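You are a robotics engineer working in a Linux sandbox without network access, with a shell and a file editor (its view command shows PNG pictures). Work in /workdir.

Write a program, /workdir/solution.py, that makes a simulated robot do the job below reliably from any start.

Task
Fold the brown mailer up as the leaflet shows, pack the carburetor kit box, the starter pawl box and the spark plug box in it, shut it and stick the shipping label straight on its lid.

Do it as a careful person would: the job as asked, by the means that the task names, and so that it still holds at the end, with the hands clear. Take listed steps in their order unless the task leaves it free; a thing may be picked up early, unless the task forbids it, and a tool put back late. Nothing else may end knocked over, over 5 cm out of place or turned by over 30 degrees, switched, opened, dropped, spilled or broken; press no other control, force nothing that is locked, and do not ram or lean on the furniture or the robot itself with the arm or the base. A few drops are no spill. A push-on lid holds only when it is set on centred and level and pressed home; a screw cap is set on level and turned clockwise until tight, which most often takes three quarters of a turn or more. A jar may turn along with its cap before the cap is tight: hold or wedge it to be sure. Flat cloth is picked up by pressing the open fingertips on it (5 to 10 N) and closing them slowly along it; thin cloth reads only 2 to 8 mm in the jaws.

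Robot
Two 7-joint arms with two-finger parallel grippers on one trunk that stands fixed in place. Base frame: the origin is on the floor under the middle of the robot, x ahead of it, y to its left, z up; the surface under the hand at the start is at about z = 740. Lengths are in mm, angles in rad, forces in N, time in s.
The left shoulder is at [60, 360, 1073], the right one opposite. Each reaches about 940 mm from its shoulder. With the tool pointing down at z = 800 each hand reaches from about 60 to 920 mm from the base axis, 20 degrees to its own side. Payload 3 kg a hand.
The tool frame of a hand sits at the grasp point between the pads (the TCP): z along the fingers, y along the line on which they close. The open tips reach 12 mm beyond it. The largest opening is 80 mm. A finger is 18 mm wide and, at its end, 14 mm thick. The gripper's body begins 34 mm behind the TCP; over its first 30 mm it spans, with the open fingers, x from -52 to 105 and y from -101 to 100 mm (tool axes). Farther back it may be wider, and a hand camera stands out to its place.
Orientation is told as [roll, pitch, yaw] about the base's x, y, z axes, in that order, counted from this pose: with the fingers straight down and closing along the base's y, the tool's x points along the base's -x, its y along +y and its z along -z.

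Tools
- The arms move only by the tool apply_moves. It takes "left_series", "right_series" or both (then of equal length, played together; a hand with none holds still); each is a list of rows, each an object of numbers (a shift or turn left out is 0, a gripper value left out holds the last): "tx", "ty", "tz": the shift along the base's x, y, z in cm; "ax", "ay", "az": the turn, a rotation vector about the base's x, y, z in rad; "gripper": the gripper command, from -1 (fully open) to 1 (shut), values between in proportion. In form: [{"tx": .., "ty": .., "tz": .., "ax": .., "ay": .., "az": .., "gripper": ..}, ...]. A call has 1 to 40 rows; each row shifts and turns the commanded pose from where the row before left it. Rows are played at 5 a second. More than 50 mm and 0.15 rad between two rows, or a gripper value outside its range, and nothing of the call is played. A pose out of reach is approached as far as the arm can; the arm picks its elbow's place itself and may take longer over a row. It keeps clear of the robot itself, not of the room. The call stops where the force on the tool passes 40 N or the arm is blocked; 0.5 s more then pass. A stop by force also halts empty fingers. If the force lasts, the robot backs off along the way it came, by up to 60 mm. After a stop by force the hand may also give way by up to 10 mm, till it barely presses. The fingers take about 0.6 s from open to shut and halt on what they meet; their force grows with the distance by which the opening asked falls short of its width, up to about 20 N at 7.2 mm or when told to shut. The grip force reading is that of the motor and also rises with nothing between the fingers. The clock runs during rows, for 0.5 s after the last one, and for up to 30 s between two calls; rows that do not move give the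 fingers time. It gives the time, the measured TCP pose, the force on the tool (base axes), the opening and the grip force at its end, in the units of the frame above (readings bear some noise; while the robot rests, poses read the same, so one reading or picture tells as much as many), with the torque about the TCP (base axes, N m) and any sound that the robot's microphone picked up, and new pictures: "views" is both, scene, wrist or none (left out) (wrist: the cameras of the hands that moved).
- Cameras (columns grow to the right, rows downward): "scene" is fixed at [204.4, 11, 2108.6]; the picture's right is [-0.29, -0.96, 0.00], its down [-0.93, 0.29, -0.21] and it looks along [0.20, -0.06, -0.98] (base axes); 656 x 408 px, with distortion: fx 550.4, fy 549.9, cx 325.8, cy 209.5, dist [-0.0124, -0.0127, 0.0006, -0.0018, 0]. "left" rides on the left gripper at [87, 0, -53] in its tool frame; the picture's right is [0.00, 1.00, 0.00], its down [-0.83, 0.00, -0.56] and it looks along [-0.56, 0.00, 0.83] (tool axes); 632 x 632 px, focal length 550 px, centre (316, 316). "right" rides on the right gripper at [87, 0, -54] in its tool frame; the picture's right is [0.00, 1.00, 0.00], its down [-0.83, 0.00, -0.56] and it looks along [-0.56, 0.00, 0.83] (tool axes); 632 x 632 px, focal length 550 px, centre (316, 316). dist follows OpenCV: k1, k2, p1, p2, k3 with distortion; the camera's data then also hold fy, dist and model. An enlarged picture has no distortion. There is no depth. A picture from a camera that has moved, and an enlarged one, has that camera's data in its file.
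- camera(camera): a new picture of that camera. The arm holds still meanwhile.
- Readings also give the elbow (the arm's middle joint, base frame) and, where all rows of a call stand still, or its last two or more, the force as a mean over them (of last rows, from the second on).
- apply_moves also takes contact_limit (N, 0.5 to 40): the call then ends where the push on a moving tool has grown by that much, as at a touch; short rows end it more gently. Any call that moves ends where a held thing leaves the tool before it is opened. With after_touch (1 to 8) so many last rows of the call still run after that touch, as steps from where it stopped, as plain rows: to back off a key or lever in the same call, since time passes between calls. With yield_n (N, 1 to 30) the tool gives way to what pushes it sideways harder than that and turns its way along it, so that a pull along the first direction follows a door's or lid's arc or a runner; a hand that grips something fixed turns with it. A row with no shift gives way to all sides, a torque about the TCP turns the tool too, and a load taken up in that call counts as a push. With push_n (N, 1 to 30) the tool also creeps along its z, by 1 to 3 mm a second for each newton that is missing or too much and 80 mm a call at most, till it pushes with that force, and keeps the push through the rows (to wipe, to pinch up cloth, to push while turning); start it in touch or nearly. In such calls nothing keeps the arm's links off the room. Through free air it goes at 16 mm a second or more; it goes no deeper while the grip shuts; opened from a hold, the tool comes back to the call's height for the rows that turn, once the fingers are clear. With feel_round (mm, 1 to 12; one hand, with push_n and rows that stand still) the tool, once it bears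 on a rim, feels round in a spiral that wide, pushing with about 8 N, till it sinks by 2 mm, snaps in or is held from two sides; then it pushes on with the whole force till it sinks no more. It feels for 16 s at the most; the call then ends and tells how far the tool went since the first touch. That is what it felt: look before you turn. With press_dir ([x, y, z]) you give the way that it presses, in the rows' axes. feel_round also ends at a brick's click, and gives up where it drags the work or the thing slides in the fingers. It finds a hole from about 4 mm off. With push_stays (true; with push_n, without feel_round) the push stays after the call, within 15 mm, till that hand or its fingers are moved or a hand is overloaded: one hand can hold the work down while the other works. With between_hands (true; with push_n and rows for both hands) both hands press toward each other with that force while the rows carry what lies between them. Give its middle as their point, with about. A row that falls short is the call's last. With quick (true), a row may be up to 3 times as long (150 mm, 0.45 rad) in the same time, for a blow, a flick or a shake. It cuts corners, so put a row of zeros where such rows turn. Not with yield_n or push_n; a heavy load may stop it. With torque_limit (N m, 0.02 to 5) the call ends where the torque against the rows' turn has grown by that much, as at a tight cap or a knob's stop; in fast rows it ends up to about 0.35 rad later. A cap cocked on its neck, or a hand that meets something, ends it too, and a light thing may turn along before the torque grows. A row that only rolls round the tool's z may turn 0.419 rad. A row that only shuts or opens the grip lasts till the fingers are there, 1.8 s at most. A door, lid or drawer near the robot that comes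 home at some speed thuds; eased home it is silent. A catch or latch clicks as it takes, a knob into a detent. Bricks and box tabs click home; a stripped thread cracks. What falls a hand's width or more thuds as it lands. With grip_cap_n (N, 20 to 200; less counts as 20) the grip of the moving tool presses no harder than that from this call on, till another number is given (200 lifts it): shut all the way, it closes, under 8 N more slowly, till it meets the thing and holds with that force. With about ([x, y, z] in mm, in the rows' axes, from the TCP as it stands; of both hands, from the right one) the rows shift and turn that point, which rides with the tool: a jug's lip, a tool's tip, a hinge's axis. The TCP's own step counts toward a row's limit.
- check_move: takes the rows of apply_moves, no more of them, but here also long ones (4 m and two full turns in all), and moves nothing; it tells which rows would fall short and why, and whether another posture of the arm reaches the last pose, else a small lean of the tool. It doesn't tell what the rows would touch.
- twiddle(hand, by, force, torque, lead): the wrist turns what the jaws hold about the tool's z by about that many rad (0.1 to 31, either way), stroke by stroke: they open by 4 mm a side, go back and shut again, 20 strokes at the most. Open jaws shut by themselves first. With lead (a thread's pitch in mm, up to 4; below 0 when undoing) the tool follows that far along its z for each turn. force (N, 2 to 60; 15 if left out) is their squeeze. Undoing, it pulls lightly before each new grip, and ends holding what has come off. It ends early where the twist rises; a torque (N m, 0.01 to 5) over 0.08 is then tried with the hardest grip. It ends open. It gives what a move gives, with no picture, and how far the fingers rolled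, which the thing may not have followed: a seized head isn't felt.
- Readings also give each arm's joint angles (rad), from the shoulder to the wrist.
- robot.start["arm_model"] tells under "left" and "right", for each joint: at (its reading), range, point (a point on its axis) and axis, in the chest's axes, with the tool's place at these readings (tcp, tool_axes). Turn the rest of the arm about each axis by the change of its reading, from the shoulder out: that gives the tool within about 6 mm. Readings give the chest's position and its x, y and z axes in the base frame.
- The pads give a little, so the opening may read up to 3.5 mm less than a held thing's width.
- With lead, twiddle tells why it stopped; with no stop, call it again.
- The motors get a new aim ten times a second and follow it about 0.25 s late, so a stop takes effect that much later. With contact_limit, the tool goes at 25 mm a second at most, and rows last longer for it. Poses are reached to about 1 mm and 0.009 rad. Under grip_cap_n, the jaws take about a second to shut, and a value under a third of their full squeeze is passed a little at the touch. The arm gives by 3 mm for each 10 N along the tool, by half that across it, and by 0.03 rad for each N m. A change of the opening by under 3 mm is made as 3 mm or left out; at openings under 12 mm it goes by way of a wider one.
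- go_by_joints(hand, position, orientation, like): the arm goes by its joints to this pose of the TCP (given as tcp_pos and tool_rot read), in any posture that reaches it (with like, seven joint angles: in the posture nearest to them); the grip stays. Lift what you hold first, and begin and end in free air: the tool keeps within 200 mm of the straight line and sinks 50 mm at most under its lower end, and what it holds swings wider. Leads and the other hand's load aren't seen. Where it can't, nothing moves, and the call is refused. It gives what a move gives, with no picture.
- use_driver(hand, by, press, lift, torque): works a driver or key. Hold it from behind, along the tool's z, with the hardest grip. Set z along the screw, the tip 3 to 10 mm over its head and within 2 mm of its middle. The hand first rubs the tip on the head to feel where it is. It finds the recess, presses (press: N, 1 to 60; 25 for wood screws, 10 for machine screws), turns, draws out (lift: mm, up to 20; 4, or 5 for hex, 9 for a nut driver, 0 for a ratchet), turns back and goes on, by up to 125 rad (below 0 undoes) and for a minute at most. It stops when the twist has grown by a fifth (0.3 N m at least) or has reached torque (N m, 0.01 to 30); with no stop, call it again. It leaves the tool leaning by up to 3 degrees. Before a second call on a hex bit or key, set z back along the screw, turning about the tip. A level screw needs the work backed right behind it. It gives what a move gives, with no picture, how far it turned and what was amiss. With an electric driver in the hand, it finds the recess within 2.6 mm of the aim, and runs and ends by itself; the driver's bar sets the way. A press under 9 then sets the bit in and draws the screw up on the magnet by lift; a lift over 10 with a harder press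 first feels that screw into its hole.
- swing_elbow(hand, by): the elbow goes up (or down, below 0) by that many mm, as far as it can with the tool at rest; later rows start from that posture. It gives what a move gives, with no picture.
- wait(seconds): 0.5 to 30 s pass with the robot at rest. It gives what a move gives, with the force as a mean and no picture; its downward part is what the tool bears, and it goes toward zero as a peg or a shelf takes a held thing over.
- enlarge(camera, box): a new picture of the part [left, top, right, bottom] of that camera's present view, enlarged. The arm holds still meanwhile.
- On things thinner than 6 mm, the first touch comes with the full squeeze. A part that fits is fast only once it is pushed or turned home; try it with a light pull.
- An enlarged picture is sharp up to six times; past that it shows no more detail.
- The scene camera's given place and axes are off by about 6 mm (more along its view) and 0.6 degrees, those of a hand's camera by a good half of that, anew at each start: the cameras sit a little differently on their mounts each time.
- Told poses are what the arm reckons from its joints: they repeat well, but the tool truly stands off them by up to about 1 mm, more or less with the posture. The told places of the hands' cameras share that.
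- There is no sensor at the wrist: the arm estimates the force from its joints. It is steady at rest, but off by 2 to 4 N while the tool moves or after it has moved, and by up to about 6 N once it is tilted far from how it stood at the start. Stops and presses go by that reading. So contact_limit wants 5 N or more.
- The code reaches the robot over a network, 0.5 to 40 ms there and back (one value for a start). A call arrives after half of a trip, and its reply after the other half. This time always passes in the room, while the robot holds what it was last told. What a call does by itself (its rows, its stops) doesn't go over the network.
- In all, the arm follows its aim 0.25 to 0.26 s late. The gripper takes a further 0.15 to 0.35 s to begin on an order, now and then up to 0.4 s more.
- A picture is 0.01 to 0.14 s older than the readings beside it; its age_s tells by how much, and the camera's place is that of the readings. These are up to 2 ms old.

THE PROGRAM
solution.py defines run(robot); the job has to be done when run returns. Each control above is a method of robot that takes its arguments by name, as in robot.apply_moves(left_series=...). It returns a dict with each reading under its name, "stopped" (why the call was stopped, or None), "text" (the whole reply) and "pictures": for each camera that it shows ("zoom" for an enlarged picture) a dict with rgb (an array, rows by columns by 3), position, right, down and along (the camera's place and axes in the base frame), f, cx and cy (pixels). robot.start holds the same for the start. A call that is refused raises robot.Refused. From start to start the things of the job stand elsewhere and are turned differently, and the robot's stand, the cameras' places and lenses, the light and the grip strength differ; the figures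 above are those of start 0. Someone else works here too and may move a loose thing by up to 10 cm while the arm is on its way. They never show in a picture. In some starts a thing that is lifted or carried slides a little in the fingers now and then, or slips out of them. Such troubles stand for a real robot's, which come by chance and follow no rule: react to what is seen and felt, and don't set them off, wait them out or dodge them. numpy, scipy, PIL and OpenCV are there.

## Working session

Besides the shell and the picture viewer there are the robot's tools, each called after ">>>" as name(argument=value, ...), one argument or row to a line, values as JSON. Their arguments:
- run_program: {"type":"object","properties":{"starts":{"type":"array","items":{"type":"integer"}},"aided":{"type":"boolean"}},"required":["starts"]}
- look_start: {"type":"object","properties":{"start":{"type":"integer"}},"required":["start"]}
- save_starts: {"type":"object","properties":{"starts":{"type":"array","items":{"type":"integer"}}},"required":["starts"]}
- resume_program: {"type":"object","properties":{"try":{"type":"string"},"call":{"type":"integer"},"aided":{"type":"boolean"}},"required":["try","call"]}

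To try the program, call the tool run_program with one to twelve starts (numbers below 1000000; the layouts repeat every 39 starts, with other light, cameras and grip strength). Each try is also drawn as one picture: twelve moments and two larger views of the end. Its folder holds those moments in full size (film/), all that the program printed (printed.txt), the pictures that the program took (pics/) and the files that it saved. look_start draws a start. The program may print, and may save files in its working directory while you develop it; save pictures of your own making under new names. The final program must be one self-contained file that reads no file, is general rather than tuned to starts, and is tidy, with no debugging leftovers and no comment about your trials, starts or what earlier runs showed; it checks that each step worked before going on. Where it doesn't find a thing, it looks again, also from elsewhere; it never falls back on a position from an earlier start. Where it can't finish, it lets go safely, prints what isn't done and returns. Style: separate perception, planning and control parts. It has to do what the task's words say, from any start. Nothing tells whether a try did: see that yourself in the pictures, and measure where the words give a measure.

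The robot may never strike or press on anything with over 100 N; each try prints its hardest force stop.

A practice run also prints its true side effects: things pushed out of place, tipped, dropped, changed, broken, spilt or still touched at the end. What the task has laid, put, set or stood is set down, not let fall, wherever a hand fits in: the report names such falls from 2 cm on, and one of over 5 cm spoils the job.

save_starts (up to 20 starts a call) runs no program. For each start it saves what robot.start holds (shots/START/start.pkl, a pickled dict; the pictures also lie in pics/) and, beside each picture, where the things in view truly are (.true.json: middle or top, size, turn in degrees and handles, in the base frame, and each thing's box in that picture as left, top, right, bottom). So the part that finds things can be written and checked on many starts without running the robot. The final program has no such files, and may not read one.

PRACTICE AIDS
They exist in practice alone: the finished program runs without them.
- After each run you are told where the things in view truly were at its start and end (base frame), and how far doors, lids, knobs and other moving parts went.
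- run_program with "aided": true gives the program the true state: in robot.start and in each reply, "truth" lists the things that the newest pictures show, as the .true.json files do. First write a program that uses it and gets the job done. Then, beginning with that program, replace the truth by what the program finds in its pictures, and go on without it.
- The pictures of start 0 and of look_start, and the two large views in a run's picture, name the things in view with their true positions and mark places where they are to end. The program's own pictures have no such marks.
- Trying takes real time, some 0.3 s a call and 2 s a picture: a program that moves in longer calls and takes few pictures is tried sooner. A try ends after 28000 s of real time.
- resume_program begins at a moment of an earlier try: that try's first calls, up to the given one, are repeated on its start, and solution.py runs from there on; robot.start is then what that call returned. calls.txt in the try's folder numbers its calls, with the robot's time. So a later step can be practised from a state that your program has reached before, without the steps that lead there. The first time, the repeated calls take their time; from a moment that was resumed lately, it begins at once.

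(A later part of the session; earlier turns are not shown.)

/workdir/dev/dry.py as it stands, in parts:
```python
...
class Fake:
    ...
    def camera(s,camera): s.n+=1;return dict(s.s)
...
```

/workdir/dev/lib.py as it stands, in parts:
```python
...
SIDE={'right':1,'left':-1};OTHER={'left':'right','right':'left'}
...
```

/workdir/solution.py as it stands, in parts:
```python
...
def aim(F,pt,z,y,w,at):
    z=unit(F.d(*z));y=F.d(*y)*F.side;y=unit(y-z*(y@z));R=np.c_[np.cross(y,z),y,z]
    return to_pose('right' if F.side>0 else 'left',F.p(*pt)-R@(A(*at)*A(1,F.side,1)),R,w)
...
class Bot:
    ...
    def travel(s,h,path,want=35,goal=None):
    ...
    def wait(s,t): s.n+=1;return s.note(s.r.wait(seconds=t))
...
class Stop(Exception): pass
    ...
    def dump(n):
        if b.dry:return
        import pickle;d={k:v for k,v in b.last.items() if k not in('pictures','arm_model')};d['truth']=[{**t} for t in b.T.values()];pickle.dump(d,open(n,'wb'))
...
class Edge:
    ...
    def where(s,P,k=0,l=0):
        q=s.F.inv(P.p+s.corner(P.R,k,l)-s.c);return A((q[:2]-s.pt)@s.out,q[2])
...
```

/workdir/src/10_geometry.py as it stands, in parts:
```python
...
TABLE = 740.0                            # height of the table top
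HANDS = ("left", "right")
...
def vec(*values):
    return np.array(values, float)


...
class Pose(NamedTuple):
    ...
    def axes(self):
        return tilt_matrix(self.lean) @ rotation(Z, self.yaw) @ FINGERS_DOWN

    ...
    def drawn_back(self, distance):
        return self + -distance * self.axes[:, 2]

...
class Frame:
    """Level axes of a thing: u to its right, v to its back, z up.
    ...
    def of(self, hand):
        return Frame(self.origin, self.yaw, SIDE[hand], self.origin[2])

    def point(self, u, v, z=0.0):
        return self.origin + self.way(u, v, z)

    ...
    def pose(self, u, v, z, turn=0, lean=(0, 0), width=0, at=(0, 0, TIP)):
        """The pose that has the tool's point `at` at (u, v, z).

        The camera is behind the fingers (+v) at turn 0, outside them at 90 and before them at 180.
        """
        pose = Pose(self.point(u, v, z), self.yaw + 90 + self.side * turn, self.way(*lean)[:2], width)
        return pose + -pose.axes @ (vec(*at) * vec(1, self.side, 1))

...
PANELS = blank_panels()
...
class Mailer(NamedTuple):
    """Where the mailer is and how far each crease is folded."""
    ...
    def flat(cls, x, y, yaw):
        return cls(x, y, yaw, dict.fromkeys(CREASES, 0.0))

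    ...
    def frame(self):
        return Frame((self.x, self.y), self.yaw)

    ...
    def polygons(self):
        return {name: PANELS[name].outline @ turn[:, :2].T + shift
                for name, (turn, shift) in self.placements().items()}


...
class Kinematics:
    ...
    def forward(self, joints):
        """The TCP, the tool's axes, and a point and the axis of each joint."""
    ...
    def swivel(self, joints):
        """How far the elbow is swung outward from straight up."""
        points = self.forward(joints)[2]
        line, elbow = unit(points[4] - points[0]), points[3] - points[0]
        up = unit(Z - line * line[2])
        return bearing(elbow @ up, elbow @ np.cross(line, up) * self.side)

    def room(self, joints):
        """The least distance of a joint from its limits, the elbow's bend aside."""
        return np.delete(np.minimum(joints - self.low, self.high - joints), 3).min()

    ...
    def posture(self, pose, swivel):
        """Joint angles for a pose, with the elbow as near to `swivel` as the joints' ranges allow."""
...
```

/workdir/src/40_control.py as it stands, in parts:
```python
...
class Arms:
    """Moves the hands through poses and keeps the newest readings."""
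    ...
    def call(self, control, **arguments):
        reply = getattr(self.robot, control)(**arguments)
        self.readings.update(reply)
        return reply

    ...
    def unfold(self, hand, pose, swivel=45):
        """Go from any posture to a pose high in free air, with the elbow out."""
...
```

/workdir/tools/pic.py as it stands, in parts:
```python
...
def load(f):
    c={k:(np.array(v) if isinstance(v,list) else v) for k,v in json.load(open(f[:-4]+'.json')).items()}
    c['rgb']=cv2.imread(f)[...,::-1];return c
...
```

```bash
cd /workdir/src && sed -i 's/The camera is behind the fingers (+v) at turn 0, outside them at 90 and before them at 180./The camera is before the fingers (-v) at turn 0, outside them at 90 and behind them at 180./' 10_geometry.py && cat > 20_perception.py <<'E'


# ======================================================================================
# Perception
# ======================================================================================

CARD_WARMTH = 0.44                       # log(red / blue) of the card, over that of the grey table


def robot_spheres(arms):
    """Spheres (x, y, z, radius) that cover both arms."""
    spheres = []
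    for hand in HANDS:
        pose = arms.pose(hand)
        tool = [(0, side * (pose.width / 2 + out), z, radius) for side in (-1, 1)
                for out, z, radius in ((7, 6, 14), (7, -8, 15), (12, -24, 19))]
        tool += [(0, y, z, 29) for y in range(-88, 89, 22) for z in (-52, -85)]
        tool += [(x, 0, -70, 28) for x in (-36, 45, 90)] + [(0, 0, z, 54) for z in range(-135, -270, -40)]
        spheres += [(*pose.p + pose.axes @ sphere[:3], sphere[3]) for sphere in tool]
        joints = arms.kinematics[hand].forward(arms.joints(hand))[2]
        links = [joints[0] - 330 * Z, joints[0], joints[3], joints[4], pose.drawn_back(215).p]
        for start, end in zip(links, links[1:]):
            spheres += [(*point, 95) for point in np.linspace(start, end, 7)]
    return np.array(spheres)


class View:
    """A picture with its camera. `mount` holds the axes in which the camera's error is constant."""

    def __init__(self, camera, picture, mount, spheres):
        self.camera, self.mount = camera, mount
        self.told = (np.array(picture["position"]),
                     np.array([picture["right"], picture["down"], picture["along"]]))
        self.position, self.axes = self.told
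        self.focal = vec(picture["f"], picture.get("fy", picture["f"]))
        self.centre = vec(picture["cx"], picture["cy"]) - 0.5
        self.distortion = picture.get("dist")
        self.tone = np.log(cv2.GaussianBlur(picture["rgb"].astype(np.float32), (0, 0), 0.7) + 4)
        self.clear = np.ones(self.tone.shape[:2], np.float32)
        depths = self.depth(spheres[:, :3])
        for pixel, depth, radius in zip(self.project(spheres[:, :3]), depths, spheres[:, 3]):
            if depth > 1.2 * radius and abs(pixel).max() < 4000:
                size = radius * self.focal[0] / np.sqrt(depth ** 2 - radius ** 2)
                cv2.circle(self.clear, tuple(map(int, pixel)), int(size), 0, -1)

    def correct(self, error):
        """Shift the camera by error[:3] and turn it by error[3:]."""
        turn = Rotation.from_rotvec(self.mount @ np.radians(error[3:])).as_matrix()
        self.position, self.axes = self.told[0] + self.mount @ error[:3], self.told[1] @ turn.T

    def depth(self, points):
        return (points - self.position) @ self.axes[2]

    def project(self, points):
        local = (points - self.position) @ self.axes.T
        plane = local[..., :2] / np.maximum(local[..., 2:], 1)
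        if self.distortion is not None:
            k1, k2, p1, p2, k3 = self.distortion
            square = np.minimum((plane ** 2).sum(-1, keepdims=True), 2)
            plane = (plane * (1 + square * (k1 + square * (k2 + square * k3)))
                     + 2 * plane * (plane @ (p2, p1))[..., None] + square * (p2, p1))
        return self.centre + self.focal * plane

    def ground(self, pixels, height):
        """Where the rays through the pixels meet a level plane."""
        rays = np.insert((pixels - self.centre) / self.focal, 2, 1, -1) @ self.axes
        return self.position + rays * (height - self.position[2]) / np.minimum(rays[..., 2:], -1e-3)

    @staticmethod
    def sample(image, pixels):
        return cv2.remap(image, pixels.astype(np.float32), None, cv2.INTER_LINEAR)

    def from_above(self, image, xs, ys, height=TABLE):
        """The image as a map of a level plane; rows go along x and columns along y."""
        return self.sample(image, self.project(np.stack(np.broadcast_arrays(xs[:, None], ys, height), -1)))

    @property
    def warmth(self):
        """0 for grey things, about 1 for the card, more for wood and the warm-coloured boxes."""
        return (self.tone[..., 0] - self.tone[..., 2]) / CARD_WARMTH

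    @property
    def card(self):
        warmth = self.warmth
        return np.clip(np.minimum(warmth, 2 * (2.4 - warmth)), 0, 1)


def table_tone(view):
    """The log colour of the grey table in this view."""
    xs, ys = np.arange(330, 800, 6.0), np.arange(-520, 520, 6.0)
    tones = view.from_above(view.tone, xs, ys)[view.from_above(view.clear, xs, ys) > 0.9]
    grey = tones[(abs(tones[:, 0] - tones[:, 2] - 0.08) < 0.22) & (tones[:, 1] > 4.3)]
    return np.median(grey, 0) if len(grey) > 50 else vec(5.15, 5.1, 5.03)


def best_match(evidence, template, xs, ys, yaws):
    """The (x, y, yaw, score) at which weighted polygons lie best on a map of evidence."""
    cell = xs[1] - xs[0]
    half = int(max(np.linalg.norm(outline, axis=1).max() for outline, _ in template) / cell) + 1
    padded = cv2.copyMakeBorder(evidence, half, half, half, half, cv2.BORDER_CONSTANT, value=0)
    matches = []
    for yaw in yaws:
        kernel = np.zeros((2 * half + 1, 2 * half + 1), np.float32)
        for outline, weight in template:
            corners = Frame((0, 0), yaw).outline(outline)[:, ::-1] / cell + half
            cv2.fillConvexPoly(kernel, np.round(corners * 16).astype(np.int32), weight, shift=4)
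        _, score, _, (column, row) = cv2.minMaxLoc(cv2.matchTemplate(padded, kernel, cv2.TM_CCORR))
        matches.append((xs[row], ys[column], yaw, score / abs(kernel).sum()))
    return max(matches, key=lambda match: match[3])


def merged_map(views, images, xs, ys, height=TABLE):
    """The mean from above of one image per view, over the views in which each spot is in sight."""
    total = sum(view.from_above(image * view.clear, xs, ys, height) for view, image in zip(views, images))
    return total / np.maximum(sum(view.from_above(view.clear, xs, ys, height) for view in views), 1)


def find_blank(views):
    """The flat blank, wherever it lies, to within a few mm; None if it is not in sight."""
    xs, ys = np.arange(100, 1000, 5.0), np.arange(-560, 560, 5.0)
    evidence = merged_map(views, [2 * view.card - 1 for view in views], xs, ys)
    centre = vec(0, 60)
    template = [((panel.outline - centre) * 1.1, -0.5) for panel in PANELS.values()]
    template += [(panel.outline - centre, 1) for panel in PANELS.values()]
    yaw = best_match(evidence, template, xs, ys, range(-180, 180, 8))[2]
    x, y, yaw, score = best_match(evidence, template, xs, ys, range(yaw - 6, yaw + 7, 2))
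    return Mailer.flat(*Frame((x, y), yaw).point(*-centre)[:2], yaw) if score > 0.35 else None


def find_table_edge(views):
    """The x of the table's front edge: the one straight step at table height that all views share."""
    xs, ys = np.arange(205, 500, 2.0), np.arange(-560, 560, 4.0)
    votes = []
    for view in views:
        usable = view.from_above(view.clear * (view.card < 0.5), xs, ys) > 0.9
        usable = usable[3:] & usable[:-3]
        tone = view.from_above(view.tone, xs, ys)
        steps = cv2.blur(np.clip(tone[3:] - tone[:-3], -0.08, 0.08) * usable[..., None], (15, 1))
        strength = np.linalg.norm(steps, axis=2).sum(1) / np.maximum(usable.sum(1), 25)
        strength = np.where(usable.sum(1) < 15, 0.03, strength).astype(np.float32)
        votes.append(np.log(cv2.dilate(strength[:, None], np.ones((3, 1)))[:, 0] + 0.01))
    return float(xs[np.argmax(np.sum(votes, 0))] + 3)
E
cat > /workdir/src/90_dev.py <<'E'


# ---- development shim
import pickle, base64, zlib, traceback
np.set_printoptions(precision=1, suppress=True, linewidth=220)
class Tap:
    def __init__(s, robot, n=0):
        s.r = robot; s.n = n; s.Refused = robot.Refused; s.start = robot.start; s.T = {}; s.note(robot.start); s.dry = type(robot).__name__ == 'Fake'
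    def note(s, r):
        s.clock = r.get('clock', 0)
        if r.get('pictures') or s.n == 0:
            for t in r.get('truth') or []: s.T[t['name'].replace('brown mailer ', '')] = {**t, 'n': s.n}
        if r.get('stopped'): print(f'   #{s.n} STOP', r['stopped'][:110])
        for l in r.get('text', '').split('\n'):
            if l.startswith('heard') or 'out of reach' in l: print(f'   #{s.n}', l[:110])
        return r
    def __getattr__(s, name):
        def f(**kw):
            s.n += 1
            try: return s.note(getattr(s.r, name)(**kw))
            except s.Refused as e: print(f'   #{s.n} REFUSED', name, kw.get('hand'), np.array(kw.get('position', 0)), str(e)[:100]); raise
        return f
E
cat > /workdir/src/50_job.py <<'E'


def run(robot):
    robot=Tap(robot);arms=Arms(robot);shots=[]
    def take(cam,box=None):
        r=arms.call('enlarge',camera=cam,box=box) if box else arms.call('camera',camera=cam)
        p=r['pictures']['zoom' if box else cam];mount=np.eye(3) if cam=='scene' else arms.pose(cam).axes
        shots.append((cam,p,mount,robot_spheres(arms)));return View(*shots[-1])
    W=Frame((0,0),-90)
    for h in HANDS: arms.unfold(h,W.of(h).pose(450,330,270,90,width=80))
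    for h in HANDS: print(h,arms.joints(h),arms.kinematics[h].swivel(arms.joints(h)))
    views=[take(c) for c in('scene','left','right')]
    for v in views:v.tone-=table_tone(v).astype(np.float32)
    m=find_blank(views);print(m and m[:3],robot.T.get('brown mailer'))
    c=m.frame.point(0,60)
    def zoom():
        q=views[0].project(np.concatenate(list(m.polygons().values())));H,Wd=views[0].clear.shape
        take('scene',[int(a) for a in(*np.maximum(q.min(0)-15,0),*np.minimum(q.max(0)+15,(Wd,H)))])
    zoom()
    for h in HANDS:
        F=Frame(c,-90).of(h);park=arms.aim[h]
        for t,u,v in((0,20,-110),(90,110,0),(180,20,110)):
            P=F.pose(u,v,260,t,width=80);P=P+X*(np.clip(P.p[0],400,720)-P.p[0])
            arms.travel(h,P);arms.wait(.5);take(h)
        arms.travel(h,park)
    print('clock',robot.clock,robot.n)
    pickle.dump((shots,robot.T),open('survey.pkl','wb'))
E
cat > /workdir/mk.sh <<'E'
#!/bin/bash
cd /workdir; cat src/[1-5]*.py ${@:-src/90_dev.py} > solution.py; python3 -m py_compile solution.py && echo ok
E
cd /workdir; ./mk.sh; cat > /tmp/t1.py <<'E'
import sys,pickle,json,time;sys.path.insert(0,'/workdir')
from solution import *
class R:pass
for n in range(39):
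    r=R();r.start=pickle.load(open(f'shots/{n}/start.pkl','rb'));a=Arms(r);sp=robot_spheres(a)
    V=[View(c,r.start['pictures'][c],np.eye(3),sp) for c in('scene','left','right')]
    for v in V:v.tone-=table_tone(v).astype(np.float32)
    t0=time.time();m=find_blank(V);T={t['name']:t for t in json.load(open(f'shots/{n}/pics/000_scene.true.json'))['things']};t=T['brown mailer']
    print(n,m and (vec(m.x,m.y,m.yaw)-vec(*t['centre'][:2],t['yaw'])).round(),end='; ')
print(time.time()-t0)
for c in('left','right','scene'):print([t for t in json.load(open(f'shots/21/pics/000_{c}.true.json'))['things'] if t['name']=='leaflet'])
K=a.kinematics['left'];W=Frame((0,0),-90).of('left')
for P in[W.pose(450,330,270,90),W.pose(0,400,260,0),W.pose(150,400,260,0),W.pose(150,720,260,180),W.pose(-150,720,260,180),W.pose(30,230,130,180),W.pose(150,357,130,0)]:
    t0=time.time();q=K.posture(P,45);print(q,round(K.swivel(q)),round(K.room(q),2),np.linalg.norm(K.forward(q)[0]-P.p).round(1),round(time.time()-t0,3))
E
python3 /tmp/t1.py
```

```text
ok
0 [2. 1. 0.]; 1 [-5.  2. -2.]; 2 [-2.  6.  0.]; 3 [ 0.  5. -1.]; 4 [13. 13. -2.]; 5 [-6. -9.  0.]; 6 [  6. -12.   3.]; 7 [1. 0. 0.]; 8 [  5. -17.   1.]; 9 [ 0. -2.  1.]; 10 None; 11 [-2.  9. -1.]; 12 [ 5. 15. -2.]; 13 [3. 2. 1.]; 14 [ 1.  9. -2.]; 15 [-7. -4.  1.]; 16 [-5. -1.  0.]; 17 [ 1. -1.  0.]; 18 [ 3. -7.  1.]; 19 [-14.   1.   0.]; 20 [-7. -3. -1.]; 21 [17. -2. -1.]; 22 [-3. -3.  0.]; 23 [ 3.  5. -1.]; 24 [-1. -3.  1.]; 25 [-0. -3.  0.]; 26 [-0.  2.  1.]; 27 [-1.  8.  1.]; 28 [ 0. -7.  0.]; 29 [-8.  2.  1.]; 30 [ 0. -1.  0.]; 31 [10. 14.  0.]; 32 [ 2. -6.  1.]; 33 [1. 7. 0.]; 34 [10.  0.  0.]; 35 [1. 3. 0.]; 36 [3. 4. 0.]; 37 [-0. -1.  1.]; 38 [1. 1. 0.]; 0.1799793243408203
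[{'name': 'leaflet', 'centre': [897.0, -156.0, 873.0], 'size': [420.0, 193.0, 265.0], 'yaw': -89.0, 'tilt': 0, 'foot_top_z': [740.0, 1005.0], 'box': [0, 333, 61, 477]}]
[{'name': 'leaflet', 'centre': [897.0, -156.0, 873.0], 'size': [420.0, 193.0, 265.0], 'yaw': -89.0, 'tilt': 0, 'foot_top_z': [740.0, 1005.0], 'box': [229, 418, 632, 632]}]
[{'name': 'leaflet', 'centre': [897.0, -156.0, 873.0], 'size': [420.0, 193.0, 265.0], 'yaw': -89.0, 'tilt': 0, 'foot_top_z': [740.0, 1005.0], 'box': [374, 36, 535, 195]}]
[-2.6  1.2  2.3  2.9 -0.8  1.4 -1.2] 55 0.25 0.0 0.015
[-0.8  0.7  1.7  2.3 -0.8  1.2  1.4] 45 0.68 0.0 0.02
[-1.4  0.8  2.   2.6 -0.8  1.2  1.2] 45 0.82 0.0 0.018
[-0.5  0.9  1.2  1.5 -0.8  1.3 -2.4] 45 0.88 0.0 0.013
[ 0.6  1.3  0.7  0.1 -0.7  1.7 -2.4] -138 0.41 48.1 0.046
[-0.7  0.8  1.6  2.7 -1.1  0.9 -1.3] 45 0.94 0.0 0.025
[-1.2  0.8  1.7  2.7 -1.1  0.9  1.4] 45 0.69 0.0 0.024
```

```bash
cd /workdir; cat > src/50_job.py <<'E'


def run(robot):
    robot=Tap(robot);arms=Arms(robot);shots=[]
    def add(cam,p):
        mount=np.eye(3) if cam=='scene' else arms.pose(cam).axes
        shots.append((cam,p,mount,robot_spheres(arms)));v=View(*shots[-1]);v.tone-=table_tone(v).astype(np.float32);return v
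    def take(cam,box=None):
        r=arms.call('enlarge',camera=cam,box=box) if box else arms.call('camera',camera=cam)
        return add(cam,r['pictures']['zoom' if box else cam])
    W=Frame((0,0),-90)
    views=[add(c,robot.start['pictures'][c]) for c in('scene','left','right')]
    for h in HANDS: arms.unfold(h,W.of(h).pose(390,510,230,90,width=80))
    print(*[(arms.joints(h),round(arms.kinematics[h].swivel(arms.joints(h)))) for h in HANDS])
    views+=[take(c) for c in('scene','left','right')]
    m=find_blank(views);c=m.frame.point(0,60)
    q=views[0].project(np.concatenate(list(m.polygons().values())));H,Wd=views[0].clear.shape
    take('scene',[int(a) for a in(*np.maximum(q.min(0)-15,0),*np.minimum(q.max(0)+15,(Wd,H)))])
    for h in HANDS:
        F=Frame(c,-90).of(h);park=arms.aim[h]
        for t,u,v in((0,20,-110),(180,20,110)):
            P=F.pose(u,v,260,t,width=80);P=P._replace(p=vec(np.clip(P.p[0],420,680),-SIDE[h]*np.clip(-SIDE[h]*P.p[1],-40,200),P.p[2]))
            arms.travel(h,P);take(h)
            if t==0:take('scene')
        arms.travel(h,park)
    print('clock',robot.clock,robot.n)
    pickle.dump((shots,robot.T),open('survey.pkl','wb'))
E
./mk.sh
```

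```text
ok
```

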